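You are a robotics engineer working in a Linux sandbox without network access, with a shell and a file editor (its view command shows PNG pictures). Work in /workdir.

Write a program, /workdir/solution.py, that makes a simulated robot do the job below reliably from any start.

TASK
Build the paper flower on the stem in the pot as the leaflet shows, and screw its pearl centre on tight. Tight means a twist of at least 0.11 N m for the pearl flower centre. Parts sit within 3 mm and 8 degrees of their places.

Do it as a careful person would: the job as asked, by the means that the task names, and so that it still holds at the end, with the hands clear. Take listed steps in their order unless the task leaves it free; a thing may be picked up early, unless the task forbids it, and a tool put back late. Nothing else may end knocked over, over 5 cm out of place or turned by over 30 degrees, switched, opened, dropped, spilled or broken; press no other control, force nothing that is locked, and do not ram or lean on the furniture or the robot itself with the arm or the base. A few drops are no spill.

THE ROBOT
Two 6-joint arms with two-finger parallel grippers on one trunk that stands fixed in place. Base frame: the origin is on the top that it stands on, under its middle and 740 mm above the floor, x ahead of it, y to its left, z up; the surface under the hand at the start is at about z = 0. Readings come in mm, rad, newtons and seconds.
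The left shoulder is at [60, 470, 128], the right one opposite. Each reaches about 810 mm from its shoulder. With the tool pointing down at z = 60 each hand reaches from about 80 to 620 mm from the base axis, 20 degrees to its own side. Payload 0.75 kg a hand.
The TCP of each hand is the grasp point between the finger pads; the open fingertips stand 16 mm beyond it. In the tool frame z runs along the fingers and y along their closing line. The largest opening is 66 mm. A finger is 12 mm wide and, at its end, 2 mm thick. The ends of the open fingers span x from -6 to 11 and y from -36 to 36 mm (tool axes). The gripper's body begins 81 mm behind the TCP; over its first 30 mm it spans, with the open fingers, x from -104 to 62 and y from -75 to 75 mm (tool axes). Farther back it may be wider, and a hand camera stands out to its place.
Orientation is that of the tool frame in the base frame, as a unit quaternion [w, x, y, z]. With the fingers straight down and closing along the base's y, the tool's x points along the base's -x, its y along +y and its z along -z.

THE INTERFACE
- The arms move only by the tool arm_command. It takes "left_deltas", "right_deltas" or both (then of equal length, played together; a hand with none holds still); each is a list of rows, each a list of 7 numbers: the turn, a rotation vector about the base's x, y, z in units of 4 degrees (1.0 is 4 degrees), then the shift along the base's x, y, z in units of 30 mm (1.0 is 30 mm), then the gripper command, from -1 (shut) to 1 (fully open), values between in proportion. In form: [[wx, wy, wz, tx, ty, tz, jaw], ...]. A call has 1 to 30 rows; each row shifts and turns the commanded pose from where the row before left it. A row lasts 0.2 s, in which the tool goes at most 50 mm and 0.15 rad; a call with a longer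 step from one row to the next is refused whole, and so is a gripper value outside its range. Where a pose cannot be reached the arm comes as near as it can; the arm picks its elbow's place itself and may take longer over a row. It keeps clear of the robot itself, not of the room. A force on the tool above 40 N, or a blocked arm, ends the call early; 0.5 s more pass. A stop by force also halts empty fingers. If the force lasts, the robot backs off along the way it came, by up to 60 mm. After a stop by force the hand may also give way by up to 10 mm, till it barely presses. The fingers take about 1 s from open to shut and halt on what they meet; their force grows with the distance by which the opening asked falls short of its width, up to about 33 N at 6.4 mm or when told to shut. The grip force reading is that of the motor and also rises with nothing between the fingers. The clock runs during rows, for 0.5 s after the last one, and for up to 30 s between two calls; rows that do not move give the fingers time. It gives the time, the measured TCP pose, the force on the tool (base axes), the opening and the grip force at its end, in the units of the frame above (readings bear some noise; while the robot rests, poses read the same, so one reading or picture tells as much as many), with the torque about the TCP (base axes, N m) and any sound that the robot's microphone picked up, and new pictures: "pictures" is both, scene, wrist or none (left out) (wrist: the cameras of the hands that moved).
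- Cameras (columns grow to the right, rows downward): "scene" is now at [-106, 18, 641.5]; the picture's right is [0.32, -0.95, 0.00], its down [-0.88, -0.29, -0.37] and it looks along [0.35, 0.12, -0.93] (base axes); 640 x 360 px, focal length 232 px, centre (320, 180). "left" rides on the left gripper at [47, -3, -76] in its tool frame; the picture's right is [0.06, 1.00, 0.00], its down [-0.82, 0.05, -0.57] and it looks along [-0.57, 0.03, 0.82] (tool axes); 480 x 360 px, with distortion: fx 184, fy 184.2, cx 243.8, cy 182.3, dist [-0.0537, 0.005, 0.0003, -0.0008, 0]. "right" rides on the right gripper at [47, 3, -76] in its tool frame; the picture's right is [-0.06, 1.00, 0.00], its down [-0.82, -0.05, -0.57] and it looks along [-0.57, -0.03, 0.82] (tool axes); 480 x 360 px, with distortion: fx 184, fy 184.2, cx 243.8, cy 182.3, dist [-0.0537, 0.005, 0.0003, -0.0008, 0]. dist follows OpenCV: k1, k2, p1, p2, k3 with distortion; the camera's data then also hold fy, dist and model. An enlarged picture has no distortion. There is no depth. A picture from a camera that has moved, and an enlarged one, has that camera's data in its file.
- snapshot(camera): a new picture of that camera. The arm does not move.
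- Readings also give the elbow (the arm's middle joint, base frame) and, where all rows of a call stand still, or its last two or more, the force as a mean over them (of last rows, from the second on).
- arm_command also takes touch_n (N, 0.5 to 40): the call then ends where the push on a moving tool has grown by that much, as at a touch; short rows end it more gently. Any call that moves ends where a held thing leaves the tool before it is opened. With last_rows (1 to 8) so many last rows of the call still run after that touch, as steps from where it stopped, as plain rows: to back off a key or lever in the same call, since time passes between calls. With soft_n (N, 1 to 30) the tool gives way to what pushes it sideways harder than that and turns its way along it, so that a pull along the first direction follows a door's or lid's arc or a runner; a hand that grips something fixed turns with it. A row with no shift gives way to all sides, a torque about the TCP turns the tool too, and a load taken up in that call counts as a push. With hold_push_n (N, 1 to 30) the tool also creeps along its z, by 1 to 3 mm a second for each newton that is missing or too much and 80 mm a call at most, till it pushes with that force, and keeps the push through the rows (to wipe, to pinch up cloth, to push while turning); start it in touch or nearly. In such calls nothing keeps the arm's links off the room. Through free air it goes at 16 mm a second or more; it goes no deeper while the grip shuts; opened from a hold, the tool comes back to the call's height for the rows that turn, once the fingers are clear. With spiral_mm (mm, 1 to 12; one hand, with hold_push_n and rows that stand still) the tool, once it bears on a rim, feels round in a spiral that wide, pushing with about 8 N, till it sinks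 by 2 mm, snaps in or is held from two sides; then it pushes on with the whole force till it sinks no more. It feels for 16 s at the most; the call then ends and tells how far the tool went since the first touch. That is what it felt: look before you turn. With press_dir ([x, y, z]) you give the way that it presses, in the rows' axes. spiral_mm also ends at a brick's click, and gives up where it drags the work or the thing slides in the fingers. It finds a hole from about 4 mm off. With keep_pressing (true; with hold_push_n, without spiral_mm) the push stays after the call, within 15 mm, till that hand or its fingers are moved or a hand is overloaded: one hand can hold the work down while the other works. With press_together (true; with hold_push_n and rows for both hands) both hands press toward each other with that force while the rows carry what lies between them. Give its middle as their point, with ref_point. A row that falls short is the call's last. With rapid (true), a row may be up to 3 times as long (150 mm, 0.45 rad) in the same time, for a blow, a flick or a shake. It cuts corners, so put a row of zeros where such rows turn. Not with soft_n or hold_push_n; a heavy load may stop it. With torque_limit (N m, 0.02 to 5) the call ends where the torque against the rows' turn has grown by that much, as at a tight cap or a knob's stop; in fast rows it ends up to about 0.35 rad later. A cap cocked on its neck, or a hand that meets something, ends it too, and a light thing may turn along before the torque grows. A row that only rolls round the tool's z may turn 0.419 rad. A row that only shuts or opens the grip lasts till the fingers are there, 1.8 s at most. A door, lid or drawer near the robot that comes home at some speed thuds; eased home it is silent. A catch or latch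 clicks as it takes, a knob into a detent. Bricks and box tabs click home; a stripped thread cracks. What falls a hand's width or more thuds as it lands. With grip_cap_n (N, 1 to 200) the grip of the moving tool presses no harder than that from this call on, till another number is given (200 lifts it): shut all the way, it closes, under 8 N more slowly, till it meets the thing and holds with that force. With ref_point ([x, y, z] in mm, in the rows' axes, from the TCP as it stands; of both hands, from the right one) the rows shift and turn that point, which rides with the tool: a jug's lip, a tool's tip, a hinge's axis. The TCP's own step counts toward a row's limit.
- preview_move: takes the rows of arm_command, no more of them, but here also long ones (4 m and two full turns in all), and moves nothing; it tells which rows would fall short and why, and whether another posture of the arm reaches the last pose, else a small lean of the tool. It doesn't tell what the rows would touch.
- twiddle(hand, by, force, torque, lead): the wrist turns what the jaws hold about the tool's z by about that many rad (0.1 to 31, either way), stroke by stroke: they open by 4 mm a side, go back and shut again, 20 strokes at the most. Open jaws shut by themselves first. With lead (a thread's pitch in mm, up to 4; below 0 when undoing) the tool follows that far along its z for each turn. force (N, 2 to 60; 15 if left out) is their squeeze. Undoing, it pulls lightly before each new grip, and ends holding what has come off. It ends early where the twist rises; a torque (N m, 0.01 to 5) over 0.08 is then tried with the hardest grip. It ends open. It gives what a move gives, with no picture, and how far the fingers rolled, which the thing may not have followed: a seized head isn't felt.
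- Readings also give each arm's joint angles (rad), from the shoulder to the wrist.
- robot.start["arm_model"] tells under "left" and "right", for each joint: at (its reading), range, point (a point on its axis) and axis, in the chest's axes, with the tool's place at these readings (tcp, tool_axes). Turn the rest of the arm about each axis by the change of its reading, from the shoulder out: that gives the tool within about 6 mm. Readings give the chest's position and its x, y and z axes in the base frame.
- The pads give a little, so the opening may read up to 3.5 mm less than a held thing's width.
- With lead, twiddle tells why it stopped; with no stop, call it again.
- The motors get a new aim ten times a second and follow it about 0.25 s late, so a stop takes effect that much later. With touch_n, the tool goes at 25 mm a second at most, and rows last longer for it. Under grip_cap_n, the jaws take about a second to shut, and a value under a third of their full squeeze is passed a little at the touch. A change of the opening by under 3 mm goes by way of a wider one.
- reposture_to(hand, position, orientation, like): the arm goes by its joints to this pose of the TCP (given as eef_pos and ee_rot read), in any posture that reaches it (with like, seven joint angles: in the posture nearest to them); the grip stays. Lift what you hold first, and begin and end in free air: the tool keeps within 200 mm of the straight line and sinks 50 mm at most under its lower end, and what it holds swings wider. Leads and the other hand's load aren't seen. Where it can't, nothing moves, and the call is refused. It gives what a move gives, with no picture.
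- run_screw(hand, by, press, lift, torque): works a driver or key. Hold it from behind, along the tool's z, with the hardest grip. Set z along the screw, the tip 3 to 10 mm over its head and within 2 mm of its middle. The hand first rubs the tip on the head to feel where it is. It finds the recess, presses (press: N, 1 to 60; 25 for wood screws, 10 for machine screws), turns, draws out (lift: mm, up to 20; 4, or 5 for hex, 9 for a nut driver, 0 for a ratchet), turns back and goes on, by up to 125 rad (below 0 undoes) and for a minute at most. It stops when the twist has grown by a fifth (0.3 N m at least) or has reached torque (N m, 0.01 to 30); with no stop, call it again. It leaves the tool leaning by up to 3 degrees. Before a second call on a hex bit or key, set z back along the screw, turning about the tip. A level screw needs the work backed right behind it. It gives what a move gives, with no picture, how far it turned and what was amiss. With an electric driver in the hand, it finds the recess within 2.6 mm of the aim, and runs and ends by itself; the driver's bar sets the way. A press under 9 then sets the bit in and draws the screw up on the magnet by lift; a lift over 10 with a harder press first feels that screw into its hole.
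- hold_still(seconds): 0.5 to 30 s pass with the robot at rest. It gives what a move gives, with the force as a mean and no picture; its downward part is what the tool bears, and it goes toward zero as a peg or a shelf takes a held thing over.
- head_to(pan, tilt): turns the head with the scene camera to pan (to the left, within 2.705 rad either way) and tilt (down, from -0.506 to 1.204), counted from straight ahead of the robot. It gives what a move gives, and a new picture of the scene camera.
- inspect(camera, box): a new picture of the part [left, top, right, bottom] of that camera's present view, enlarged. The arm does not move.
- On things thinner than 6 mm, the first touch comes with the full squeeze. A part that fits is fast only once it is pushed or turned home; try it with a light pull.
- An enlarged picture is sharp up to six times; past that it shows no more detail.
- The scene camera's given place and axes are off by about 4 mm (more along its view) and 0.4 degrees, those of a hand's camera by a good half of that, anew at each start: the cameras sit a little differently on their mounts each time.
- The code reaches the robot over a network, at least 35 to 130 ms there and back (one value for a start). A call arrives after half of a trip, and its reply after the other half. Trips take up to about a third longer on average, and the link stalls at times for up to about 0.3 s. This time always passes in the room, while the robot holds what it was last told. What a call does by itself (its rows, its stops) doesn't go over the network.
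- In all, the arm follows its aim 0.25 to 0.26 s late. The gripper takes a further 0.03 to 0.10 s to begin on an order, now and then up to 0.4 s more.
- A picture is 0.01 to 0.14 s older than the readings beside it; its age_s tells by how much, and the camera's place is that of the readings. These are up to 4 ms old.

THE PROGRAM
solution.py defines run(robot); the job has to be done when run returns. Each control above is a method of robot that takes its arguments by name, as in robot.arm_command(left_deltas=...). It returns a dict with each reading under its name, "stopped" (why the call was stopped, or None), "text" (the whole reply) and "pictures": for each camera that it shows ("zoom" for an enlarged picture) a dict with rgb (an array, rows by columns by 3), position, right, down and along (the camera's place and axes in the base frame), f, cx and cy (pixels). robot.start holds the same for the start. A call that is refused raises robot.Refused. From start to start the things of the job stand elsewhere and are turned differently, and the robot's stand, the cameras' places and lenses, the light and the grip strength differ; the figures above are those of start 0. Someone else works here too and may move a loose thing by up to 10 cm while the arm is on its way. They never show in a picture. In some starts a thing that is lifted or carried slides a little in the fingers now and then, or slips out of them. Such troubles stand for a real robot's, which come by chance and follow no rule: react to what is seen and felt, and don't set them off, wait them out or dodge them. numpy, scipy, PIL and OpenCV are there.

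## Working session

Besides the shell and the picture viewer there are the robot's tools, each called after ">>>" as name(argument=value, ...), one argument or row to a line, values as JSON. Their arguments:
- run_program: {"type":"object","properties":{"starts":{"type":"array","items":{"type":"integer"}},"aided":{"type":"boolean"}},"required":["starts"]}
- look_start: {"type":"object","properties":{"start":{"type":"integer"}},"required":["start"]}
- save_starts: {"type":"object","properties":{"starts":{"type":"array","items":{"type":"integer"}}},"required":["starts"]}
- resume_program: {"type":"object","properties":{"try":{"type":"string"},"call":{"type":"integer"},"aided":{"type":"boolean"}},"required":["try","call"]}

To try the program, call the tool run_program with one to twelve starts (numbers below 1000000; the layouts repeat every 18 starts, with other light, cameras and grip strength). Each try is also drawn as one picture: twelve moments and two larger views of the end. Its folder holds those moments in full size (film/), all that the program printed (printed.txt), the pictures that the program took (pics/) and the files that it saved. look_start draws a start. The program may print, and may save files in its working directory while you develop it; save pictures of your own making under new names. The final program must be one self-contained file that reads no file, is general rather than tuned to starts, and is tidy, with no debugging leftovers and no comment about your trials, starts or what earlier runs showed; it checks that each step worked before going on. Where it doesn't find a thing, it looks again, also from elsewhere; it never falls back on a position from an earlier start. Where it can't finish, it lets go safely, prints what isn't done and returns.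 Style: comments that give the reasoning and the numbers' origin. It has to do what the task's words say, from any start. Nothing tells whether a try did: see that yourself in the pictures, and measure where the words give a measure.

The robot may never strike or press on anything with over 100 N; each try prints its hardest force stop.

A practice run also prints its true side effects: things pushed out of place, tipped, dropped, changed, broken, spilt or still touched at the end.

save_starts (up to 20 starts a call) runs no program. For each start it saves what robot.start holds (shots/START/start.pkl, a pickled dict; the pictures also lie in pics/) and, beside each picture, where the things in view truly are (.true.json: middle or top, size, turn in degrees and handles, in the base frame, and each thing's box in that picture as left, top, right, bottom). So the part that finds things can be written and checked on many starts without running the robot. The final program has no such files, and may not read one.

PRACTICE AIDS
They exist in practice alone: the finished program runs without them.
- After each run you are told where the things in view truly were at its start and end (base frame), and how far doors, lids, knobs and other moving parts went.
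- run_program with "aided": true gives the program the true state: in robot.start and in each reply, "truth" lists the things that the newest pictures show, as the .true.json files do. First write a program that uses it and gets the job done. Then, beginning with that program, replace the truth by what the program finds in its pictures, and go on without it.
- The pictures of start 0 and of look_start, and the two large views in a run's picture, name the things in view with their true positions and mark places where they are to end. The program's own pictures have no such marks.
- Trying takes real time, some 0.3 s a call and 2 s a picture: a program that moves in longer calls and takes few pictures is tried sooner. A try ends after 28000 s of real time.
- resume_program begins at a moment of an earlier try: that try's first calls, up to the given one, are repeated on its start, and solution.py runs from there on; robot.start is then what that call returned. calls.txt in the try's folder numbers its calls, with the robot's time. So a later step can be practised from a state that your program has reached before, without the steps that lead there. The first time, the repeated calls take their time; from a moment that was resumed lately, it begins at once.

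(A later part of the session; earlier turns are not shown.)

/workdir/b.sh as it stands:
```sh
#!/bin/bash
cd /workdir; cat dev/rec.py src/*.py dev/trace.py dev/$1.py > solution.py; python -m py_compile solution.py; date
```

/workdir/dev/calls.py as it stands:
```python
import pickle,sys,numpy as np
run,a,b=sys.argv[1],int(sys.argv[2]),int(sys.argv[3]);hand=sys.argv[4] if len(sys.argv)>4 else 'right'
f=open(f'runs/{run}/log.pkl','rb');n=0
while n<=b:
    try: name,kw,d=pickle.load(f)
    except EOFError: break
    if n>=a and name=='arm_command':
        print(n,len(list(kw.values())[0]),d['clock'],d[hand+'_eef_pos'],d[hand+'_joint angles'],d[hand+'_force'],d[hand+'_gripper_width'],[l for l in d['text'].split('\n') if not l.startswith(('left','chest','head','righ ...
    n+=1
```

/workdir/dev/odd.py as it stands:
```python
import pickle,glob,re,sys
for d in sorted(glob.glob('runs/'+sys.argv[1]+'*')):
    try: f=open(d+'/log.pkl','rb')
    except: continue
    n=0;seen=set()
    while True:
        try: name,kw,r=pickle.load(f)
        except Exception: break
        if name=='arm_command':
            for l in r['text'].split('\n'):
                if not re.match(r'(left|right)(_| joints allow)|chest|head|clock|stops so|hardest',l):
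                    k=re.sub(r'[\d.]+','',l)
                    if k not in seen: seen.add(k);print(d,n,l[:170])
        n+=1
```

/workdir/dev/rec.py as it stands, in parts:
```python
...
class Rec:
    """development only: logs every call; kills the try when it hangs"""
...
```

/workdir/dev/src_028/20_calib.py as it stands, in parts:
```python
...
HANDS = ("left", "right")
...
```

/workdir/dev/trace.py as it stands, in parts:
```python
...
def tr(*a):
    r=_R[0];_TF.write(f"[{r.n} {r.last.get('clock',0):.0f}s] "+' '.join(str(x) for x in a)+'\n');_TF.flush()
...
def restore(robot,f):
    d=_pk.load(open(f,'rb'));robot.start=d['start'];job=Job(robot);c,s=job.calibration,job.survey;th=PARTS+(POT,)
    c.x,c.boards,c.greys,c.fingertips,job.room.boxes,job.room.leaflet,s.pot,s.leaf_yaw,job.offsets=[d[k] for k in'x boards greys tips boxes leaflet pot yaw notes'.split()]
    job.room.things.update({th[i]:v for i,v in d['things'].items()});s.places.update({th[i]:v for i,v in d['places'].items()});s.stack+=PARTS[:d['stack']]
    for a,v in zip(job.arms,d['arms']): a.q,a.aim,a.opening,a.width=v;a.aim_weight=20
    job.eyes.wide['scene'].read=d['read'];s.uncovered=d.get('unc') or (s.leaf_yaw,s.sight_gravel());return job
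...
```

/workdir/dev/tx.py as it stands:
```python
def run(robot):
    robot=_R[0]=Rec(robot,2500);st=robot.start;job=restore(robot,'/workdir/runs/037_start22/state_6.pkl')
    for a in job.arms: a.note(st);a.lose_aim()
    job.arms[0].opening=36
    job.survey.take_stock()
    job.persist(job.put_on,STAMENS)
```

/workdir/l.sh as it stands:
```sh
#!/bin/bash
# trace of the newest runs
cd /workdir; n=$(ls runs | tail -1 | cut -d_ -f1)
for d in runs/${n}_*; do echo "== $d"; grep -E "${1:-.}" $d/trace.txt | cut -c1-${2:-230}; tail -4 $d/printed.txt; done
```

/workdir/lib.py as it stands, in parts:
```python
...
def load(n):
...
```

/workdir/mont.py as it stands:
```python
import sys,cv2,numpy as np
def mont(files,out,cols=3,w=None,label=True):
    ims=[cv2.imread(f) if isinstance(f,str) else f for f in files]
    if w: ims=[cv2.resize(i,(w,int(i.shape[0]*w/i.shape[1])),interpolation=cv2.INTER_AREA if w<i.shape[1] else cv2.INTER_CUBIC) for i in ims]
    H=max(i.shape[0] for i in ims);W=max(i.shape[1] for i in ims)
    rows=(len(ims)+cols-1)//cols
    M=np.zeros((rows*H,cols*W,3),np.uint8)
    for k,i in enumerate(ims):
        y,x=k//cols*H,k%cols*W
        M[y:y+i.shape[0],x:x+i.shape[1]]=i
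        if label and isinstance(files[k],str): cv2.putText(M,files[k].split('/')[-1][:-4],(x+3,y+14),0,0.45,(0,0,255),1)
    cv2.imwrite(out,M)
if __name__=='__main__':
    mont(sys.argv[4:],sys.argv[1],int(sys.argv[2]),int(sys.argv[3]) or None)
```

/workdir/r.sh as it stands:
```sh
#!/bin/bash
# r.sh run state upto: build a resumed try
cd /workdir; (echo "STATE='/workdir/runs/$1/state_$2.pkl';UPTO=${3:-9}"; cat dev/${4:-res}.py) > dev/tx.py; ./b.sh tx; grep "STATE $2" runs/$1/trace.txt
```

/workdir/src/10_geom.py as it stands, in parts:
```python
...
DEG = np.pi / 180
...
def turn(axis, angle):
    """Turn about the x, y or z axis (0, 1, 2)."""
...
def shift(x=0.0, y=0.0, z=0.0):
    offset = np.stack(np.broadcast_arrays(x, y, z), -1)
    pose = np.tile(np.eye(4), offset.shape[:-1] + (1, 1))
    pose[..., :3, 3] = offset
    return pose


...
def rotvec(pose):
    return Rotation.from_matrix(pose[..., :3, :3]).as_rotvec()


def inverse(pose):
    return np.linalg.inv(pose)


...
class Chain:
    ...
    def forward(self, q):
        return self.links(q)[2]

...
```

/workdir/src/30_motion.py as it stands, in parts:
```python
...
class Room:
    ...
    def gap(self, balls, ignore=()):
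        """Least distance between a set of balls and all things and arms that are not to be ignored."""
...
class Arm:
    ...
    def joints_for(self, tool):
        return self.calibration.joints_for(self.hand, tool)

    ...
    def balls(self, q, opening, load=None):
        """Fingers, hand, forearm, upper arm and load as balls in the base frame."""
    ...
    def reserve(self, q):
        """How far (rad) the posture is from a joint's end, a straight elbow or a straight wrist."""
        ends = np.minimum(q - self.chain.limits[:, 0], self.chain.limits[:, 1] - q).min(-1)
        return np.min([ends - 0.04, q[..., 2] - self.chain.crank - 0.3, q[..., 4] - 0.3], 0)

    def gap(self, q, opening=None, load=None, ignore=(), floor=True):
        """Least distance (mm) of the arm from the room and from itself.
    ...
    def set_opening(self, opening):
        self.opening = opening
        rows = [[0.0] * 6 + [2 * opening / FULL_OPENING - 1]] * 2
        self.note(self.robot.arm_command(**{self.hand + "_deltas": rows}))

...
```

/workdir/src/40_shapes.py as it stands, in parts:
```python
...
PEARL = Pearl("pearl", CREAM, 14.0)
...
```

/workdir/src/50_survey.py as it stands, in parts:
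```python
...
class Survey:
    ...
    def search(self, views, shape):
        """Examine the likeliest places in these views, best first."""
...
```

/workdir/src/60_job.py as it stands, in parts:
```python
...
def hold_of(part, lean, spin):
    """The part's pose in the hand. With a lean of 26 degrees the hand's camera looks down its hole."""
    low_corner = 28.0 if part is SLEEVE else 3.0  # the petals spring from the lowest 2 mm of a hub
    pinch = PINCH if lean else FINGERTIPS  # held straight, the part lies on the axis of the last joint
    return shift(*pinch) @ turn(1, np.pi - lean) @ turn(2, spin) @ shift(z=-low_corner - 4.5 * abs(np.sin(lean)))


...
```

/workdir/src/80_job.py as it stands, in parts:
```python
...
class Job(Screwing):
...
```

```bash
cd /workdir; grep -h "would meet" -r runs/*/printed.txt | head -5; ./py dev/odd.py 0 | grep -v "^$" | cut -c1-220 | tail -40
```

```text
runs/006_start1 4 left hand out of reach, approached as far as the arm can: row 12 (row 12: joint 5 at its end (1 is at the shoulder); short by 7.0 mm and 0.0 rad)
runs/006_start1 88 right hand out of reach, approached as far as the arm can: row 11 (row 11: joint 5 at its end (1 is at the shoulder); short by 11.0 mm and 0.035 rad)
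runs/009_start2 249 the right upper arm leant on something, up to 47 N
runs/009_start2 249 stopped in row 30 (right hand): the arm was blocked (upper arm on something outside); the commanded pose is now the measured one
runs/009_start3 249 the right upper arm leant on something, up to 47 N
runs/009_start3 249 stopped in row 30 (right hand): the arm was blocked (upper arm on something outside); the commanded pose is now the measured one
runs/009_start4 249 the right upper arm leant on something, up to 45 N
runs/009_start4 249 stopped in row 30 (right hand): the arm was blocked (upper arm on something outside); the commanded pose is now the measured one
runs/012_start2 120 heard: thud
runs/012_start2 145 stopped in row 12 (right hand): the force on the tool passed its limit at 41 N (the readings are from after the stop); the commanded pose is now the measured one
runs/013_start2 125 right hand out of reach, approached as far as the arm can: row 21 (row 21: joint 6 at its end (1 is at the shoulder); short by 6.0 mm and 0.035 rad)
runs/019_start1 23 stopped in row 8 (right hand): the held thing left the tool; the commanded pose is now the measured one
runs/020_start1 60 stopped in row 23 (right hand): the held thing left the tool; the commanded pose is now the measured one
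runs/022_start1 18 stopped in row 3 (right hand): the force on the tool passed its limit at 50 N (the readings are from after the stop); the commanded pose is now the measured one
runs/024_start1 156 stopped in row 22 (right hand): the torque grew by the amount asked; the commanded pose is now the measured one
runs/026_start1 189 right hand out of reach, approached as far as the arm can: row 1 (row 1: joint 6 at its end (1 is at the shoulder); short by 2.0 mm and 0.07 rad)
runs/030_start2 570 stopped in row 1 (left hand): the held thing left the tool; the commanded pose is now the measured one
runs/031_start7 484 the right upper arm leant on something, up to 35 N
runs/033_start13 472 right hand out of reach, approached as far as the arm can: row 2 (row 2: the arm would meet the robot's body; short by 10.0 mm and 0.017 rad)
runs/033_start8 468 stopped in row 14 (right hand): the held thing left the tool; the commanded pose is now the measured one
runs/035_start29 37 the right upper arm leant on something, up to 39 N
runs/035_start29 37 stopped in row 10 (right hand): the arm was blocked (upper arm on something outside); the commanded pose is now the measured one
runs/037_start22 356 heard: thud
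runs/037_start22 356 stopped in row 19 (left hand): the held thing left the tool; the commanded pose is now the measured one
runs/039_start45 282 stopped in row 30 (right hand): the held thing left the tool; the commanded pose is now the measured one
runs/039_start48 319 left hand out of reach, approached as far as the arm can: row 6 (row 6: the arm would meet the robot's body; short by 3.0 mm and 0.035 rad)
runs/039_start48 368 right hand out of reach, approached as far as the arm can: row 10 (row 10: the arm would meet the robot's body; short by 3.0 mm and 0.017 rad)
```

```bash
cd /workdir && ls runs/*/pv.pkl; grep -E "choose_grip.*pearl|SETB" runs/*_start30/trace.txt runs/*_start31/trace.txt runs/*_start35/trace.txt runs/039_start49/trace.txt runs/*_start17/trace.txt| cut -c1-200; cat > a_.py <<'E'
from lib import *
import re
f=sorted(glob.glob('runs/*/pv.pkl'))[-1]
st,out=pickle.load(open(f,'rb'))
class R: start=st;Refused=KeyError
job=Job(R)
print(len(out));print(out[0][2][:600])
for h,path,t in out:
    m=re.search(r'row (\d+): ([^;)]*)',t)
    if m:
        arm=job.room.arms[h];q=path[int(m.group(1))];b=arm.balls(q,40)
        g=[job.room.gap(b[k:k+1],HANDS) for k in range(len(b))]
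        print(h,m.group(0)[:50],arm.chain.forward(q)[:3,3].round(),q,'gap',arm.gap(q,40,None,HANDS,False).round(),np.argmin(g),np.min(g).round())
for h,q in(('right',[0.944,-0.25,2.429,0.044,1.463,0.042]),('left',[1.532,0.426,1.742,-0.096,1.41,-0.255])):
    arm=job.room.arms[h];q=np.array(q);b=arm.balls(q,66 if h=='right' else 36);print(np.c_[b,[job.room.gap(b[k:k+1],HANDS) for k in range(len(b))]].round())
E
./py a_.py
```

```text
runs/034_start13/pv.pkl
runs/035_start30/trace.txt:[381 0s] choose_grip pick pearl right [-0.1  0.  20.5] lean 30.0 side 0.0 spin -30.0
runs/035_start30/trace.txt:[405 0s] choose_grip pearl right [ 3.2  0.  19.7] lean -10.0 side 0.0 spin -150.0
runs/035_start31/trace.txt:[274 0s] SETBACK the pink ring is not where it was
runs/035_start31/trace.txt:[449 0s] choose_grip pick pearl right [-0.1  0.  20.5] lean 30.0 side 0.0 spin -30.0
runs/035_start31/trace.txt:[468 0s] choose_grip pearl right [ 3.2  0.  19.7] lean -10.0 side 0.0 spin -150.0
runs/036_start35/trace.txt:[430 0s] choose_grip pearl right [ 3.2  0.  19.7] lean -10.0 side 0.0 spin 30.0
runs/039_start49/trace.txt:[258 0s] SETBACK the pink ring is not where it was
runs/039_start49/trace.txt:[419 0s] choose_grip pick pearl right [-0.1  0.  20.5] lean 30.0 side 0.0 spin -30.0
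runs/039_start49/trace.txt:[441 0s] choose_grip pearl right [ 3.2  0.  19.7] lean -10.0 side 0.0 spin -150.0
500
every row is in reach
left row 27: the arm would meet the robot's body [278. 409.  90.] [ 0.92 -0.57  2.83 -1.13  0.86 -1.4 ] gap -27.0 21 -27.0
left row 23: the arm would meet the robot's body [183. 354.  62.] [ 0.87 -0.54  2.65 -0.11  0.96 -1.28] gap -22.0 14 -22.0
left row 20: the arm would meet the robot's body [179. 535.  92.] [ 0.05 -0.27  2.49 -0.36  1.48  2.27] gap -13.0 18 -13.0
left row 27: the arm would meet the robot's body [ 47. 277.  22.] [ 1.84 -0.31  2.68 -0.31  0.72  1.72] gap -1.0 18 -1.0
left row 20: the arm would meet the robot's body [133. 341.  92.] [ 0.38 -0.47  2.61  0.5   1.34  0.23] gap -17.0 18 -17.0
left row 26: joint 6 at its end (1 is at the shoulder [251. 355.  32.] [ 0.32 -0.43  2.82  0.71  0.39  3.07] gap -15.0 21 -15.0
left row 22: the arm would meet the robot's body [246. 462.  72.] [ 0.8  -0.6   2.83 -0.87  1.   -0.32] gap -32.0 14 -32.0
left row 27: the arm would meet the robot's body [105. 377.  81.] [ 1.08 -0.19  2.48  0.02  1.53  1.12] gap -29.0 8 -29.0
left row 24: the arm would meet the robot's body [249. 497.  52.] [-0.89 -0.37  2.79  0.9   0.98 -1.53] gap -6.0 0 -6.0
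left row 25: the arm would meet the robot's body [161. 393. 106.] [ 1.28 -0.58  2.59 -0.39  1.43 -0.03] gap -26.0 19 -26.0
left row 27: the arm would meet the robot's body [200. 547.  22.] [-0.36 -0.18  2.58 -0.13  1.01 -0.6 ] gap 16.0 13 16.0
left row 23: the arm would meet the robot's body [206. 439.  62.] [ 0.45 -0.52  2.65 -0.2   1.08 -1.81] gap -24.0 14 -24.0
left row 20: the arm would meet the robot's body [185. 546.  92.] [-0.75 -0.48  2.52  0.15  1.3   1.15] gap -22.0 18 -22.0
left row 25: the arm would meet the robot's body [209. 530.  42.] [-0.25 -0.38  2.63 -0.12  0.98  2.51] gap -13.0 21 -13.0
left row 24: the arm would meet the robot's body [166. 339.  52.] [ 0.71 -0.46  2.65  0.18  0.96 -1.48] gap -16.0 14 -16.0
left row 26: the arm would meet the robot's body [ 4. 77. 32.] [ 1.73  0.27  1.9  -0.04  0.92  0.73] gap 3.0 13 3.0
left row 25: the arm would meet the robot's body [204. 552.  42.] [-0.61 -0.52  2.72  0.1   0.84  0.45] gap 1.0 19 1.0
left row 20: the arm would meet the robot's body [136. 359.  92.] [ 0.9  -0.73  2.64  0.05  1.2   0.67] gap -26.0 18 -26.0
right row 26: the arm would meet the robot's body [ 226. -310.   32.] [ 1.12 -0.29  2.69 -0.74  0.63 -2.12] gap -20.0 21 -20.0
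right row 20: the arm would meet the robot's body [  98. -356.   92.] [ 1.26 -0.51  2.55 -0.01  1.38 -0.17] gap -22.0 19 -22.0
right row 26: the arm would meet the robot's body [ 196. -505.   32.] [-0.12 -0.52  2.76 -0.12  0.89  0.28] gap -29.0 19 -29.0
right row 21: the arm would meet the robot's body [ 115. -343.   82.] [ 1.8  -0.48  2.64 -0.44  1.31 -1.47] gap -34.0 18 -34.0
right row 25: the arm would meet the robot's body [91. 14. 42.] [ 1.41  0.68  1.19  0.24  1.47 -0.52] gap 6.0 12 6.0
right row 24: the arm would meet the robot's body [ 242. -549.   52.] [-0.28 -0.62  2.8  -0.23  0.58 -1.11] gap -15.0 18 -15.0
right row 26: the arm would meet the robot's body [ 160. -343.   32.] [ 0.81 -0.4   2.69  0.1   0.87 -0.96] gap -3.0 18 -3.0
right row 27: the arm would meet the robot's body [ 80. -57.  22.] [1.34 0.69 1.37 0.38 1.62 0.54] gap 10.0 10 10.0
right row 21: the arm would meet the robot's body [ 189. -382.   82.] [ 1.09 -0.18  2.45 -0.38  1.42  2.21] gap 5.0 14 5.0
right row 19: the arm would meet the robot's body [ 179. -490.  102.] [ 0.14 -0.2   2.41 -0.18  1.61 -2.86] gap 4.0 21 4.0
right row 23: the arm would meet the robot's body [  90. -287.   62.] [ 0.6  -0.15  2.65  0.79  1.24  0.17] gap -6.0 14 -6.0
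right row 27: the arm would meet the robot's body [ 195. -349.   22.] [ 0.56 -0.33  2.68  0.22  0.76 -1.78] gap -10.0 18 -10.0
right row 26: the arm would meet the robot's body [ 253. -508.   32.] [ 0.47 -0.16  2.69 -0.82  0.98 -0.85] gap -1.0 18 -1.0
right row 21: the arm would meet the robot's body [  38. -315.   82.] [ 1.18 -0.47  2.61  0.44  1.23  0.72] gap -24.0 14 -24.0
right row 22: the arm would meet the robot's body [ 197. -384.   72.] [ 0.44 -0.46  2.57  0.11  1.12 -2.  ] gap -13.0 18 -13.0
right row 27: the arm would meet the robot's body [ 124. -245.   22.] [ 1.22 -0.31  2.71  0.2   0.42 -3.01] gap -14.0 21 -14.0
right row 27: the arm would meet the robot's body [ 277. -390.   22.] [ 0.61 -0.35  2.84 -1.08  0.34 -0.18] gap -19.0 0 -19.0
right row 25: the arm would meet the robot's body [ 268. -544.   42.] [ 0.01 -0.47  2.83 -0.89  0.52  2.48] gap -15.0 25 -15.0
right row 24: the arm would meet the robot's body [ 230. -525.   52.] [-0.82 -0.59  2.81  0.63  0.83  1.59] gap -26.0 21 -26.0
right row 22: the arm would meet the robot's body [ 203. -439.   72.] [-0.06 -0.51  2.61  0.22  1.16 -2.53] gap -20.0 21 -20.0
[[ 173. -314.  288.   36.   82.]
 [ 151. -344.  313.   34.   82.]
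 [ 122. -384.  348.   30.  108.]
 [  86. -434.  391.   34.  147.]
 [  50. -483.  433.   42.  115.]
 [  16. -530.  419.   42.   68.]
 [ 100. -341.   79.    5.   26.]
 [ 153. -384.   78.    5.   17.]
 [ 101. -335.   89.   10.   27.]
 [ 158. -382.   88.   10.   18.]
 [ 104. -325.  107.   17.   31.]
 [ 169. -378.  105.   17.   21.]
 [ 108. -312.  129.   27.   34.]
 [ 181. -372.  128.   27.   25.]
 [ 204. -365.  162.   22.   52.]
 [ 181. -346.  163.   22.   47.]
 [ 158. -327.  163.   22.   47.]
 [ 134. -308.  164.   22.   53.]
 [ 111. -288.  164.   22.   63.]
 [ 129. -362.  185.   12.   12.]
 [ 141. -347.  180.   10.   33.]
 [ 217. -254.  146.   30.  133.]
 [ 200. -275.  167.   22.  115.]
 [ 173. -308.  183.   30.   64.]
 [ 182. -298.  227.   38.   70.]
 [ 195. -284.  262.   40.   96.]]
[[ 75.  81. 233.  36.  69.]
 [ 74. 118. 259.  34.  96.]
 [ 72. 168. 292.  30. 145.]
 [ 69. 230. 334.  34. 150.]
 [ 67. 292. 377.  42. 140.]
 [ 65. 346. 401.  42. 150.]
 [112. 131.  18.   5. 116.]
 [ 75. 141.  20.   5. 102.]
 [114. 126.  28.  10. 108.]
 [ 72. 137.  30.  10.  92.]
 [117. 116.  46.  17.  98.]
 [ 65. 129.  48.  17.  79.]
 [120. 104.  69.  27.  89.]
 [ 58. 120.  71.  27.  66.]
 [ 28. 109. 108.  22.  51.]
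 [ 57. 101. 107.  22.  55.]
 [ 86.  94. 106.  22.  66.]
 [115.  87. 105.  22.  83.]
 [144.  79. 104.  22. 103.]
 [ 98. 139. 125.  12. 121.]
 [ 93. 120. 121.  10. 105.]
 [ 62.   2.  94.  30.  -8.]
 [ 70.  29. 114.  22.  18.]
 [ 81.  71. 127.  30.  45.]
 [ 80.  61. 172.  38.  47.]
 [ 77.  44. 208.  40.  39.]]grep: runs/*_start17/trace.txt: No such file or directory
```

```bash
cd /workdir && cat > dev/pv2.py <<'E'
def run(robot):
    robot=_R[0]=Rec(robot,900);job=restore(robot,STATE)
    arm=job.arms[1];out=[]
    pose=shift(125,-364,0)@turn(2,np.arctan2(106,65))
    for op,lean,spin in itertools.product((66,39),(0,10,20,30,40,50,-20,-40),(0,-30,30,-60,60,90,-90,180)):
        tool=pose@inverse(hold_of(PEARL,lean*DEG,spin*DEG))
        down=arm.joints_for(shift(z=np.r_[200,150,np.arange(110,-1,-5.)])@tool)
        if arm.reserve(down).min()<0: continue
        path=np.concatenate([np.linspace(arm.aim,down[0],5),down[1:]])
        poses=arm.chain.forward(path)
        rows=np.c_[rotvec(poses[1:]@inverse(poses[:-1]))/(4*DEG),np.diff(poses[:,:3,3],axis=0)/30,np.full(len(path)-1,op/33-1)]
        try: r=robot.preview_move(**{arm.hand+'_deltas':rows.tolist()})
        except robot.Refused as e: out.append((op,lean,spin,path,'REF '+str(e)));continue
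        out.append((op,lean,spin,path,r['text']))
    print(r.keys())
    _pk.dump((robot.start,out),open('pv2.pkl','wb'))
E
./r.sh 039_start48 7 9 pv2
```

```text
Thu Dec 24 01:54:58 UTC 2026
[366 0s] STATE 7 call 366
```

>>> resume_program(
  try="039_start48",
  call=366,
  aided=true,
)

```text
start 48: the program ran to its end; ended at 502 s after 106 calls; force stops 0; side effects: none; picture: runs/040_start48/film.png
truly, at the start (base frame, mm): weighted flower pot middle [266.0, 9.0, 99.0], turned -91.0 degrees; green paper leaf pair middle [416.0, -126.0, 18.0], turned 27.0 degrees; green stem sleeve middle [274.0, 352.0, 29.0], turned -162.0 degrees; teal paper calyx middle [391.0, -366.0, 12.0], turned 32.0 degrees; large purple petal ring middle [366.0, 170.0, 21.0], turned -92.0 degrees; pink petal ring middle [111.0, 240.0, 12.0], turned 166.0 degrees; small white petal ring middle [105.0, -133.0, 7.0], turned 119.0 degrees; yellow stamen ring middle [90.0, 130.0, 6.0], turned -158.0 degrees; pearl flower centre middle [125.0, -364.0, 12.0], turned 15.0 degrees; leaf board middle [350.0, -244.0, 3.0], turned -87.0 degrees; petal board middle [352.0, 260.0, 3.0], turned -92.0 degrees; flower leaflet middle [625.0, -2.0, 133.0], turned -91.0 degrees
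truly, at the end (base frame, mm): weighted flower pot middle [266.0, 9.0, 99.0], turned -91.0 degrees; green paper leaf pair middle [266.0, 10.0, 82.0], turned 13.0 degrees; green stem sleeve middle [266.0, 9.0, 104.0], turned -80.0 degrees; teal paper calyx middle [267.0, 4.0, 133.0], turned -73.0 degrees; large purple petal ring middle [265.0, 9.0, 154.0], turned 46.0 degrees; pink petal ring middle [266.0, 9.0, 162.0], turned 76.0 degrees; small white petal ring middle [264.0, 7.0, 170.0], turned -127.0 degrees; yellow stamen ring middle [267.0, 9.0, 181.0], turned -155.0 degrees; pearl flower centre middle [125.0, -364.0, 12.0], turned 15.0 degrees; orange t-shirt middle [297.0, 537.0, 40.0], its own corners (two of the hem, then the upper outer ends) [[378.0, 556.0, 11.0], [298.0, 570.0, 6.0], [224.0, 604.0, 6.0], [329.0, 459.0, 11.0]], the middle of its top edge [217.0, 499.0, 16.0], 19% lying open; t-shirt tray middle [383.0, 543.0, 23.0], turned -90.0 degrees; blue t-shirt middle [467.0, 549.0, 34.0], its own corners (two of the hem, then the upper outer ends) [[514.0, 572.0, 6.0], [501.0, 512.0, 5.0], [480.0, 470.0, 5.0], [436.0, 579.0, 5.0]], the middle of its top edge [480.0, 493.0, 33.0], 19% lying open; petal board middle [352.0, 260.0, 3.0], turned -92.0 degrees; leaf board middle [350.0, -244.0, 3.0], turned -87.0 degrees
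dict_keys(['stopped', 'text', 'right hand would fall short', 'truth', 'pictures'])
```

```bash
cd /workdir && cat > a_.py <<'E'
from lib import *
import re
st,out=pickle.load(open('runs/040_start48/pv2.pkl','rb'))
class R: start=st;Refused=KeyError
job=Job(R);arm=job.arms[1]
job.calibration.x=x=pickle.load(open('runs/039_start48/state_7.pkl','rb'))['x'];print(x[21:30]/DEG)
print(out[0][4][:900]);print(out[20][4][:900])
for op,lean,spin,path,t in out:
    m=re.search(r'row (\d+): ([^;)]*)',t)
    job.calibration.x=x;g=arm.gap(path[-20:],op,None,HANDS,False)
    job.calibration.x=x*0;g0=arm.gap(path,op,None,HANDS,False)
    if g.min()<-12: continue
    print(op,lean,spin,'gap',g.min().round(),g0[-20:].min().round(),end=' ')
    if m:
        k=int(m.group(1));q=path[k];b=arm.balls(q,op);gg=[job.room.gap(b[k:k+1],HANDS) for k in range(len(b))]
        print(re.findall(r'rows? [\d, \-to]+',t)[:2],arm.chain.forward(q)[:3,3].round(),g0[k].round(),np.argmin(gg))
    else: print(t[:30])
E
./py a_.py
```

```text
[-0.12  0.52 -0.24 -1.01  0.98  2.56  0.02 -0.48  0.04]
right hand would fall short: row 16, 17, 18, 19, 20, 21, 22, 23, 24, 25, 26, 27, 28 (row 16: the arm would meet the robot's body; short by 5.0 mm and 0.0 rad; no clear posture reaches the last pose from here; it does with the tool turned by [-0.506, -0.14, 0.0] rad about the base axes)
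right hand would fall short: row 12, 13, 14, 15, 16, 17, 18, 19, 20, 21, 22, 23, 24, 25, 26, 27, 28 (row 12: the arm would meet the robot's body; short by 5.0 mm and 0.0 rad; no clear posture reaches the last pose from here)
66 20 0 gap -4.0 -6.0 every row is in reach
66 20 -30 gap -2.0 -4.0 every row is in reach
66 20 30 gap -2.0 -5.0 ['row 13, 14, 15, 16, 17, 18, 19, 20, 21, 22, 23, 24, 25, 26, 27, 28 ', 'row 13'] [ 130. -358.   92.] -5.0 19
66 30 0 gap 14.0 11.0 every row is in reach
66 30 -30 gap 4.0 3.0 every row is in reach
66 30 30 gap 4.0 5.0 ['row 13, 14, 15, 16, 17, 18, 19, 20, 21, 22, 23, 24, 25, 26, 27, 28 ', 'row 13'] [ 132. -356.   91.] 5.0 9
66 40 0 gap 11.0 8.0 every row is in reach
66 40 -30 gap 5.0 4.0 every row is in reach
66 40 30 gap 5.0 6.0 ['row 14, 15, 16, 17, 18, 19, 20, 21, 22, 23, 24, 25, 26, 27, 28 ', 'row 14'] [ 133. -355.   85.] 6.0 7
39 20 0 gap -4.0 -6.0 every row is in reach
39 20 -30 gap -2.0 -4.0 every row is in reach
39 20 30 gap -2.0 -5.0 ['row 13, 14, 15, 16, 17, 18, 19, 20, 21, 22, 23, 24, 25, 26, 27, 28 ', 'row 13'] [ 130. -358.   92.] -5.0 19
39 30 0 gap 14.0 11.0 every row is in reach
39 30 -30 gap 8.0 7.0 every row is in reach
39 30 30 gap 8.0 9.0 ['row 13, 14, 15, 16, 17, 18, 19, 20, 21, 22, 23, 24, 25, 26, 27, 28 ', 'row 13'] [ 132. -356.   91.] 9.0 9
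39 40 0 gap 11.0 8.0 every row is in reach
39 40 -30 gap 9.0 8.0 every row is in reach
39 40 30 gap 9.0 8.0 ['row 14, 15, 16, 17, 18, 19, 20, 21, 22, 23, 24, 25, 26, 27, 28 ', 'row 14'] [ 133. -355.   85.] 10.0 7
39 40 -60 gap -5.0 -8.0 ['row 13, 14, 15, 16, 17, 18, 19, 20, 21, 22, 23, 24, 25, 26, 27, 28 ', 'row 13'] [ 115. -354.   89.] -8.0 12
39 40 60 gap -5.0 -5.0 ['row 12, 13, 14, 15, 16, 17, 18, 19, 20, 21, 22, 23, 24, 25, 26, 27, 28 ', 'row 12'] [ 136. -361.   95.] -5.0 13
```

```bash
cd /workdir && cat > dev/pv2.py <<'E'
def run(robot):
    robot=_R[0]=Rec(robot,900);job=restore(robot,STATE)
    arm=job.arms[1];out=[];job.calibration.x*=0
    def ok(tool):
        down=arm.joints_for(shift(z=np.r_[200,150,np.arange(110,-1,-5.)])@tool)
        path=np.concatenate([np.linspace(arm.aim,down[0],5),down[1:]])
        poses=arm.chain.forward(path)
        rows=np.c_[rotvec(poses[1:]@inverse(poses[:-1]))/(4*DEG),np.diff(poses[:,:3,3],axis=0)/30,np.full(len(path)-1,arm.opening/33-1)]
        r=robot.preview_move(**{arm.hand+'_deltas':rows.tolist()})
        if 'body' not in r['text']: return None
        k=int(r['text'].split('(row ')[1].split(':')[0]);return poses[k][2,3]
    for op in (66,39,0):
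        arm.set_opening(op)
        for h in range(-30,121,15):
            lo,hi,z=70,190,None
            for _ in range(6):
                r=(lo+hi)/2
                v=ok(shift(60,-470)@turn(2,h*DEG)@shift(r)@inverse(hold_of(PEARL,32*DEG,0)))
                if v is None: hi=r
                else: lo,z=r,v
            tr(op,h,round(hi),z)
E
./r.sh 039_start48 7 9 pv2
```

```text
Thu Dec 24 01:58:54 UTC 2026
[366 0s] STATE 7 call 366
```

>>> resume_program(
  try="039_start48",
  call=366,
  aided=true,
)

```text
start 48: the program ran to its end; ended at 512 s after 201 calls; force stops 0; side effects: none; picture: runs/041_start48/film.png
truly, at the start (base frame, mm): weighted flower pot middle [266.0, 9.0, 99.0], turned -91.0 degrees; green paper leaf pair middle [416.0, -126.0, 18.0], turned 27.0 degrees; green stem sleeve middle [274.0, 352.0, 29.0], turned -162.0 degrees; teal paper calyx middle [391.0, -366.0, 12.0], turned 32.0 degrees; large purple petal ring middle [366.0, 170.0, 21.0], turned -92.0 degrees; pink petal ring middle [111.0, 240.0, 12.0], turned 166.0 degrees; small white petal ring middle [105.0, -133.0, 7.0], turned 119.0 degrees; yellow stamen ring middle [90.0, 130.0, 6.0], turned -158.0 degrees; pearl flower centre middle [125.0, -364.0, 12.0], turned 15.0 degrees; leaf board middle [350.0, -244.0, 3.0], turned -87.0 degrees; petal board middle [352.0, 260.0, 3.0], turned -92.0 degrees; flower leaflet middle [625.0, -2.0, 133.0], turned -91.0 degrees
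truly, at the end (base frame, mm): weighted flower pot middle [266.0, 9.0, 99.0], turned -91.0 degrees; green paper leaf pair middle [266.0, 10.0, 82.0], turned 13.0 degrees; large purple petal ring middle [265.0, 9.0, 154.0], turned 46.0 degrees; pink petal ring middle [266.0, 9.0, 162.0], turned 76.0 degrees; small white petal ring middle [264.0, 7.0, 170.0], turned -127.0 degrees; yellow stamen ring middle [267.0, 9.0, 181.0], turned -155.0 degrees; pearl flower centre middle [125.0, -364.0, 12.0], turned 15.0 degrees; orange t-shirt middle [297.0, 537.0, 40.0], its own corners (two of the hem, then the upper outer ends) [[378.0, 556.0, 11.0], [298.0, 570.0, 6.0], [224.0, 604.0, 6.0], [329.0, 459.0, 11.0]], the middle of its top edge [217.0, 499.0, 16.0], 19% lying open; t-shirt tray middle [383.0, 543.0, 23.0], turned -90.0 degrees; blue t-shirt middle [467.0, 549.0, 34.0], its own corners (two of the hem, then the upper outer ends) [[514.0, 572.0, 6.0], [501.0, 512.0, 5.0], [480.0, 470.0, 5.0], [436.0, 579.0, 5.0]], the middle of its top edge [480.0, 493.0, 33.0], 19% lying open; petal board middle [352.0, 260.0, 3.0], turned -92.0 degrees; leaf board middle [350.0, -244.0, 3.0], turned -87.0 degrees
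```

```bash
cd /workdir && ./l.sh
```

```text
== runs/041_start48
[1 496s] set_opening 66 -> 66.1 0.0N
[7 0s] 66 -30 119 87.62860806696929
[13 0s] 66 -15 121 87.62860806696929
[19 0s] 66 0 119 87.62860806696929
[25 0s] 66 15 121 87.62860806696929
[31 0s] 66 30 119 87.62860806696929
[37 0s] 66 45 121 82.62860806696932
[43 0s] 66 60 119 87.62860806696929
[49 0s] 66 75 115 57.628608066969264
[55 0s] 66 90 117 92.62860806696929
[61 0s] 66 105 117 92.62860806696929
[67 0s] 66 120 117 87.62860806696929
[68 502s] set_opening 39 -> 39.1 0.0N
[74 0s] 39 -30 122 87.62860806696929
[80 0s] 39 -15 124 87.62860806696926
[86 0s] 39 0 119 87.62860806696929
[92 0s] 39 15 122 87.62860806696929
[98 0s] 39 30 122 87.62860806696929
[104 0s] 39 45 122 87.62860806696929
[110 0s] 39 60 121 87.62860806696929
[116 0s] 39 75 113 87.62860806696918
[122 0s] 39 90 119 92.62860806696926
[128 0s] 39 105 121 92.62860806696935
[134 0s] 39 120 121 92.62860806696918
[135 508s] set_opening 0 -> 0.0 24.4N
[141 0s] 0 -30 126 87.62860806696929
[147 0s] 0 -15 122 87.62860806696929
[153 0s] 0 0 115 87.62860806696924
[159 0s] 0 15 121 87.62860806696929
[165 0s] 0 30 124 87.62860806696926
[171 0s] 0 45 124 82.62860806696924
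[177 0s] 0 60 119 77.62860806696924
[183 0s] 0 75 108 92.62860806696924
[189 0s] 0 90 117 87.62860806696929
[195 0s] 0 105 122 77.62860806696924
[201 0s] 0 120 122 92.62860806696929
```

```bash
cd /workdir && cat dev/slips.py; ./py dev/slips.py | tail -50; ./py dev/calls.py 039_start45 279 284 right; sed -n 1,3p runs/039_start45/calls.txt; grep -A25 "^\[282" runs/039_start45/trace.txt | cut -c1-150 | head -50
```

```text
import re,glob,sys
import numpy as np
part="";N=0;Q=[]
for d in sorted(glob.glob('runs/0[2-9]*')):
    try: T=open(d+'/trace.txt').read().split('\n')
    except: continue
    g=None
    for l in T:
        m=re.search(r'choose_grip (?:pick )?(.*?) (left|right)',l)
        if m: part=m[1]
        if 'left the tool' in l or 'not in the fingers' in l: print(d,part,l[:140])
        m=re.search(r'\[(\d+) .*(grasp|sight_held) (?:q([\d.]+) )?\[(.*)\] lean (\S+) side (\S+) spin (\S+)',l)
        if m:
            v=np.r_[list(map(float,m[4].split())),float(m[5]),float(m[6])]
            if m[2]=='grasp': g=v;first=1
            elif g is not None:
                N+=first;first=0;dv=v-g
                if d[5:8]>='033':Q.append((float(m[3]),d[5:],part,m[1]))
                if (np.linalg.norm(dv[:3])>3.5 or abs(dv[3])>7) and d[5:8]>='026': print(d,part,m[1],'q',m[3],np.round(dv,1))
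                g=v
print(N,sorted(Q)[:14])
runs/020_start1  [60 648s] roll stopped in row 23 (right hand): the held thing left the tool; the commanded pose is now the measured one q6 0.740 lag 6.5 Tz 
runs/029_start2 pearl [89 591s] SETBACK the pearl is not in the fingers
runs/029_start2 pearl [188 708s] SETBACK the pearl is not in the fingers
runs/029_start2 pearl [327 892s] SETBACK the pearl is not in the fingers
runs/029_start2 pearl [378 956s] SETBACK the pearl is not in the fingers
runs/029_start2 pearl [420 1008s] SETBACK the pearl is not in the fingers
runs/030_start2 pearl [569 1180s] SETBACK the pearl is not in the fingers
runs/031_start9 sleeve 123 q 0.91 [-3.1 -0.8  2.8  1.3  0.1]
runs/033_start13 stamen ring 444 q 0.79 [-1.9 -0.7  3.  -0.4  1.7]
runs/033_start13 pearl [526 724s] SETBACK the pearl is not in the fingers
runs/033_start13 pearl [560 769s] SETBACK the pearl is not in the fingers
runs/033_start13 pearl [605 824s] SETBACK the pearl is not in the fingers
runs/033_start13 pearl [637 865s] SETBACK the pearl is not in the fingers
runs/033_start13 pearl [672 910s] SETBACK the pearl is not in the fingers
runs/033_start13 pearl [705 953s] SETBACK the pearl is not in the fingers
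runs/033_start8 leaf pair 75 q 0.90 [-0.9  0.9  3.8 -1.1 -0.1]
runs/033_start8 pearl [468 668s] SETBACK the right arm was stopped: stopped in row 14 (right hand): the held thing left the tool; the commanded pose is now the me
runs/035_start29 white ring 323 q 0.76 [-1.2  1.   5.6 -1.6 -1.7]
runs/035_start30 sleeve 121 q 0.90 [-2.   0.5  4.2  0.2  0.3]
runs/035_start31 white ring 371 q 0.83 [-3.6  0.   6.   1.1 -1.1]
runs/035_start33 sleeve 217 q 0.45 [  7.2   4.3   4.  -10.8  -4.5]
runs/035_start33 sleeve 269 q 0.46 [  4.9  -1.9   6.3 -10.6   1.4]
runs/036_start20 sleeve 116 q 0.92 [-1.5  1.3  3.   0.8  0. ]
runs/036_start29 calyx 180 q 0.90 [-4.7  0.7  0.   0.5 -0.5]
runs/036_start33 stamen ring 383 q 0.69 [  1.6  -2.    2.5 -13.7   5.7]
runs/036_start35 calyx 197 q 0.79 [-1.5 -1.2  6.5 -0.6  0.5]
runs/036_start35 pearl 448 q 0.94 [ 0.2 -0.9  3.5  0.4 -0.3]
runs/037_start18 pearl 399 q 0.97 [ 0.9 -0.2  3.9 -3.2 -0.6]
runs/037_start22 pink ring 258 q 0.75 [-3.2 -0.6  6.2 -1.1  0.1]
runs/037_start22 stamen ring 350 q 0.50 [-6.7  1.1  4.2  0.9 -4.7]
runs/037_start22 stamen ring [356 474s] SETBACK the left arm was stopped: stopped in row 19 (left hand): the held thing left the tool; the commanded pose is now the meas
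runs/037_start28 stamen ring 354 q 0.90 [-3.6 -0.3  1.9 -0.5 -0.5]
runs/037_start38 stamen ring 373 q 0.87 [-3.3  0.1 -2.4 -1.1 -0.5]
runs/038_start22 stamen ring 61 q 0.75 [ 3.2  0.3 -1.8 -1.1  1. ]
runs/039_start24 stamen ring 344 q 0.84 [ 0.3 -0.2  3.8 -1.7 -0.5]
runs/039_start37 pearl 438 q 0.95 [ 0.6 -0.4  3.6  0.9 -0.2]
runs/039_start44 purple ring 213 q 0.74 [-2.6 -0.3  6.7  1.1 -1.2]
runs/039_start44 pink ring 283 q 0.80 [-1.1 -0.7  5.9 -1.1  0.6]
runs/039_start45 white ring [282 417s] SETBACK the right arm was stopped: stopped in row 30 (right hand): the held thing left the tool; the commanded pose is now the me
runs/039_start48 sleeve 112 q 0.87 [-1.9  0.4  4.2 -0.6  0.5]
runs/039_start50 sleeve 113 q 0.71 [-2.   0.3  3.8 -0.4 -1.2]
223 [(0.45, '035_start33', 'sleeve', '217'), (0.46, '035_start33', 'sleeve', '269'), (0.46, '035_start33', 'sleeve', '273'), (0.5, '037_start22', 'stamen ring', '350'), (0.66, '036_start33', 'purple ring', '243'), (0.69, '036_start33', 'stamen ring', '383'), (0.71, '039_start50', 'sleeve', '113'), (0.74, '039_start44', 'purple ring', '213'), (0.75, '037_start22', 'pink ring', '258'), (0.75, '037_start22', 'pink ring', '263'), (0.75, '037_start22', 'pink ring', '265'), (0.75, '038_start22', 'stamen ring', '61'), (0.75, '039_start44', 'purple ring', '218'), (0.75, '039_start44', 'purple ring', '220')]
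279 2 404.4 [111.4, -159.3, 16.9] [1.216, 0.291, 0.0, 2.007, 0.33, 1.171, 0.595] [1.0, 0.3, 3.0] 36.0 []
280 2 405.6 [111.6, -159.3, 17.2] [1.216, 0.291, 0.0, 2.007, 0.33, 1.173, 0.597] [0.5, -1.7, 0.5] 22.3 []
281 18 409.9 [109.9, -158.9, 222.4] [1.22, 0.03, 0.0, 1.614, 0.314, 1.798, 0.789] [-0.2, -0.8, -6.1] 22.3 []
282 30 417.2 [375.6, 8.5, 247.4] [1.059, 0.513, 0.0, 0.838, -0.211, 1.374, -2.564] [3.7, 8.5, 6.0] 0.0 ['stopped in row 30 (right hand): the held thing left the tool; the commanded pose is now the measured one']
283 2 418.3 [375.5, 8.7, 247.6] [1.059, 0.513, 0.0, 0.838, -0.211, 1.374, -2.564] [-0.7, -1.6, -5.3] 0.0 []
284 2 419.7 [375.7, 8.7, 248.2] [1.059, 0.511, 0.0, 0.836, -0.211, 1.374, -2.564] [3.2, 4.6, 0.1] 36.0 []
1 3.6 s arm_command
2 7.5 s arm_command
3 8.8 s head_to
[282 417s] SETBACK the right arm was stopped: stopped in row 30 (right hand): the held thing left the tool; the commanded pose is now the measured one
[284 420s] set_opening 36.0 -> 36.0 0.2N
[289 0s]   rec scene Covered q0.57 [383.8   7.6 138. ] ax[ 0.1 -0. ] tilt 0.1 yaw 0.3 o081
[290 0s]   rec scene Thread q0.85 [383.7   7.9   0. ] ax[ 0. -0.] tilt 0.0 yaw 0.0 o082
[291 0s]   rec scene Covered q0.52 [382.3   6.5  71. ] ax[0. 0.] tilt 0.0 yaw 147.7 o083
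[292 0s]   pot_turn 0.0 guess 1.4
[293 0s]   rec scene white ring q0.00 [  73.4 -167.5    3.3] ax[-15.8   0. ] tilt 16.0 yaw 10.0 o084
[298 0s]   rec scene white ring q0.42 [227.1 527.    3. ] ax[ 6.4 11.1] tilt 12.9 yaw 64.9 o085
[299 0s]   rec scene white ring q0.38 [229.3 527.    1.9] ax[ 1.7 13.2] tilt 13.4 yaw 69.1 o086
[300 0s]   rec scene white ring q0.24 [ 647.6 -200.1    0.4] ax[-7.5 13.6] tilt 15.8 yaw 8.1 o087
[301 0s]   rec scene stamen ring q0.98 [465.5 186.2  10.7] ax[1.2 0.1] tilt 1.2 yaw -1.7 o088
[302 0s]   rec scene pearl q0.75 [ 186.  -294.4    5.7] ax[-19.    0.6] tilt 19.4 yaw 0.6 o089
[303 0s]   rec scene white ring q0.00 [  72.6 -196.7    3.3] ax[ -7.9 -13.7] tilt 16.0 yaw 30.0 o090
[304 0s]   rec scene white ring q0.42 [225.2 524.3   6.6] ax[ 6.7 10.1] tilt 12.2 yaw 64.1 o091
[305 0s]   rec scene white ring q0.39 [228.8 527.4   2. ] ax[ 3. 12.] tilt 12.5 yaw 68.9 o092
[306 0s]   rec scene white ring q0.26 [ 646.9 -199.4    0.9] ax[-6.6 11.4] tilt 13.3 yaw 9.1 o093
[316 0s]   rec right white ring q0.26 [ 564.  -190.5   -3.5] ax[-5.7  4.2] tilt 7.1 yaw -3.7 o094
[317 0s]   rec right white ring q0.31 [ 556.1 -140.9   15.1] ax[17.8  4.9] tilt 18.9 yaw 38.8 o095
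[322 0s]   rec right white ring q0.28 [ 550.5 -169.9    6. ] ax[17.2  1.8] tilt 17.6 yaw 70.4 o096
[323 0s]   rec right white ring q0.27 [ 609.3 -147.     8.1] ax[17.1  0.1] tilt 17.4 yaw 72.7 o097
[330 0s]   rec right white ring q0.61 [677.1 -75.5   3. ] ax[13.3  3.7] tilt 13.9 yaw 27.2 o098
[330 0s] choose_grip None
[330 0s] SETBACK no hand can take the white ring as it lies
[334 0s]   rec scene Covered q0.57 [383.7   7.6 137.9] ax[ 0.2 -0. ] tilt 0.2 yaw 0.2 o099
[335 0s]   rec scene Thread q0.85 [383.7   7.9   0. ] ax[-0. -0.] tilt 0.0 yaw 0.0 o100
[336 0s]   rec scene Covered q0.52 [382.3   6.5  71. ] ax[0. 0.] tilt 0.0 yaw 147.7 o101
```

```bash
cd /workdir && cat > dev/depth.py <<'E'
from lib import *
import re,collections
D=collections.defaultdict(list)
for d in sorted(glob.glob('runs/'+sys.argv[1]+'*')):
    try: T=open(d+'/trace.txt').read().split('\n')
    except: continue
    first=0
    for l in T:
        m=re.search(r'choose_grip (?:pick )?(.*?) (left|right)',l)
        if m: part=m[1]
        m=re.search(r'\[(\d+) .*(grasp|sight_held) (?:q([\d.]+) )?\[(.*)\] lean (\S+) side (\S+) spin (\S+)',l)
        if m:
            p=np.array(list(map(float,m[4].split())));le=float(m[5])*DEG;ax=np.array([np.sin(le),0,-np.cos(le)])
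            h=min((np.array([x,0,15.4])-p)@ax for x in(-1.3,8.8))
            if m[2]=='grasp': g=h;first=1
            elif first: first=0;D[part].append((g,h))
for k,v in D.items():
    v=np.array(v);print(k,len(v),'believed',np.percentile(v[:,0],[10,50,90]),'seen',np.sort(v[:,1]).round(1))
E
./py dev/depth.py "03[5-9]"; grep -B8 -A1 "^\[280" runs/039_start45/trace.txt | cut -c1-200
```

```text
leaf pair 24 believed [3.07 4.47 5.21] seen [1.6 2.5 2.8 3.  3.3 3.4 3.4 3.8 3.9 3.9 4.1 4.2 4.3 4.3 4.3 4.4 4.5 4.5 4.5 4.6 4.9 5.1 6.  6. ]
sleeve 25 believed [27.37 28.64 29.54] seen [27.5 28.3 28.4 28.5 28.9 29.1 29.5 29.6 30.  30.2 30.3 30.4 30.5 30.6 30.6 31.  31.1 31.1 32.3 32.4 32.5 32.8 33.  34.2 34.2]
calyx 23 believed [2.83 3.99 4.92] seen [ 2.9  3.3  3.4  3.4  3.8  4.   4.2  4.3  4.4  4.4  4.6  4.8  5.   5.   5.1  5.1  5.2  5.2  5.3  5.4  5.5  5.8 10.9]
purple ring 23 believed [4.2  4.89 5.29] seen [ 2.8  3.5  4.   4.2  4.3  4.5  4.6  4.6  4.6  4.7  4.9  5.   5.   5.2  5.3  5.3  5.3  5.4  5.5  5.5  6.1  6.2 12.1]
pink ring 23 believed [4.15 4.59 5.16] seen [ 3.   3.2  3.6  3.7  4.   4.   4.   4.1  4.2  4.3  4.3  4.5  4.6  4.6  4.7  4.8  4.9  5.2  5.4  5.7  6.1 11.1 11.3]
white ring 22 believed [3.72 4.49 5.06] seen [ 1.6  2.6  2.9  3.1  3.3  3.5  3.6  3.6  3.7  3.9  3.9  4.   4.   4.2  4.6  5.   5.6  5.7  5.7  6.   9.7 11.3]
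stamen ring 23 believed [4.75 5.67 7.12] seen [ 6.4  6.6  6.7  7.   7.1  7.2  7.2  7.3  7.4  7.5  7.6  7.6  7.6  7.7  7.9  8.3  8.5  8.7  8.7  8.8  9.1  9.4 10.4]
pearl 20 believed [1.74 2.78 3.73] seen [1.1 1.4 2.  2.3 2.4 2.6 2.9 3.  3.2 3.3 3.3 3.4 3.6 3.6 3.7 4.5 4.7 6.5 7.2 7.7]
[276 401s] glide right to [ 110.1 -165.3   38.5] miss [ 1.  -0.5 -0.4] F[0.5, -2.0, -2.1]
[277 0s]   rec right white ring q0.79 [ 102.3 -169.8   -2.1] ax[-2.1 -0.3] tilt 2.1 yaw 4.0 o079
[277 0s]   fit 3 right white ring q0.95 [ 102.1 -169.9   -2.1] ax[-0.9  0.2] tilt 0.9 yaw 4.2 o080
[279 404s] glide right to [ 110.  -165.5   16.3] miss [ 0.6 -0.   1.3] F[1.0, 0.3, 3.0]
[279 404s] feed True 0.6,-0.0,-194/0
[279 404s] settle miss [ 0.6 -0.   1.3]
[279 404s] feed True 0.6,-0.0,-194/0
[279 404s] settle miss [ 0.6 -0.   1.3]
[280 406s] set_opening 0 -> 22.3 32.6N
[280 406s] grasp [ 0.2 -0.  21.9] lean 25.9 side 0.2 spin -24.1 w22.3
[282 417s] SETBACK the right arm was stopped: stopped in row 30 (right hand): the held thing left the tool; the commanded pose is now the measured one
```

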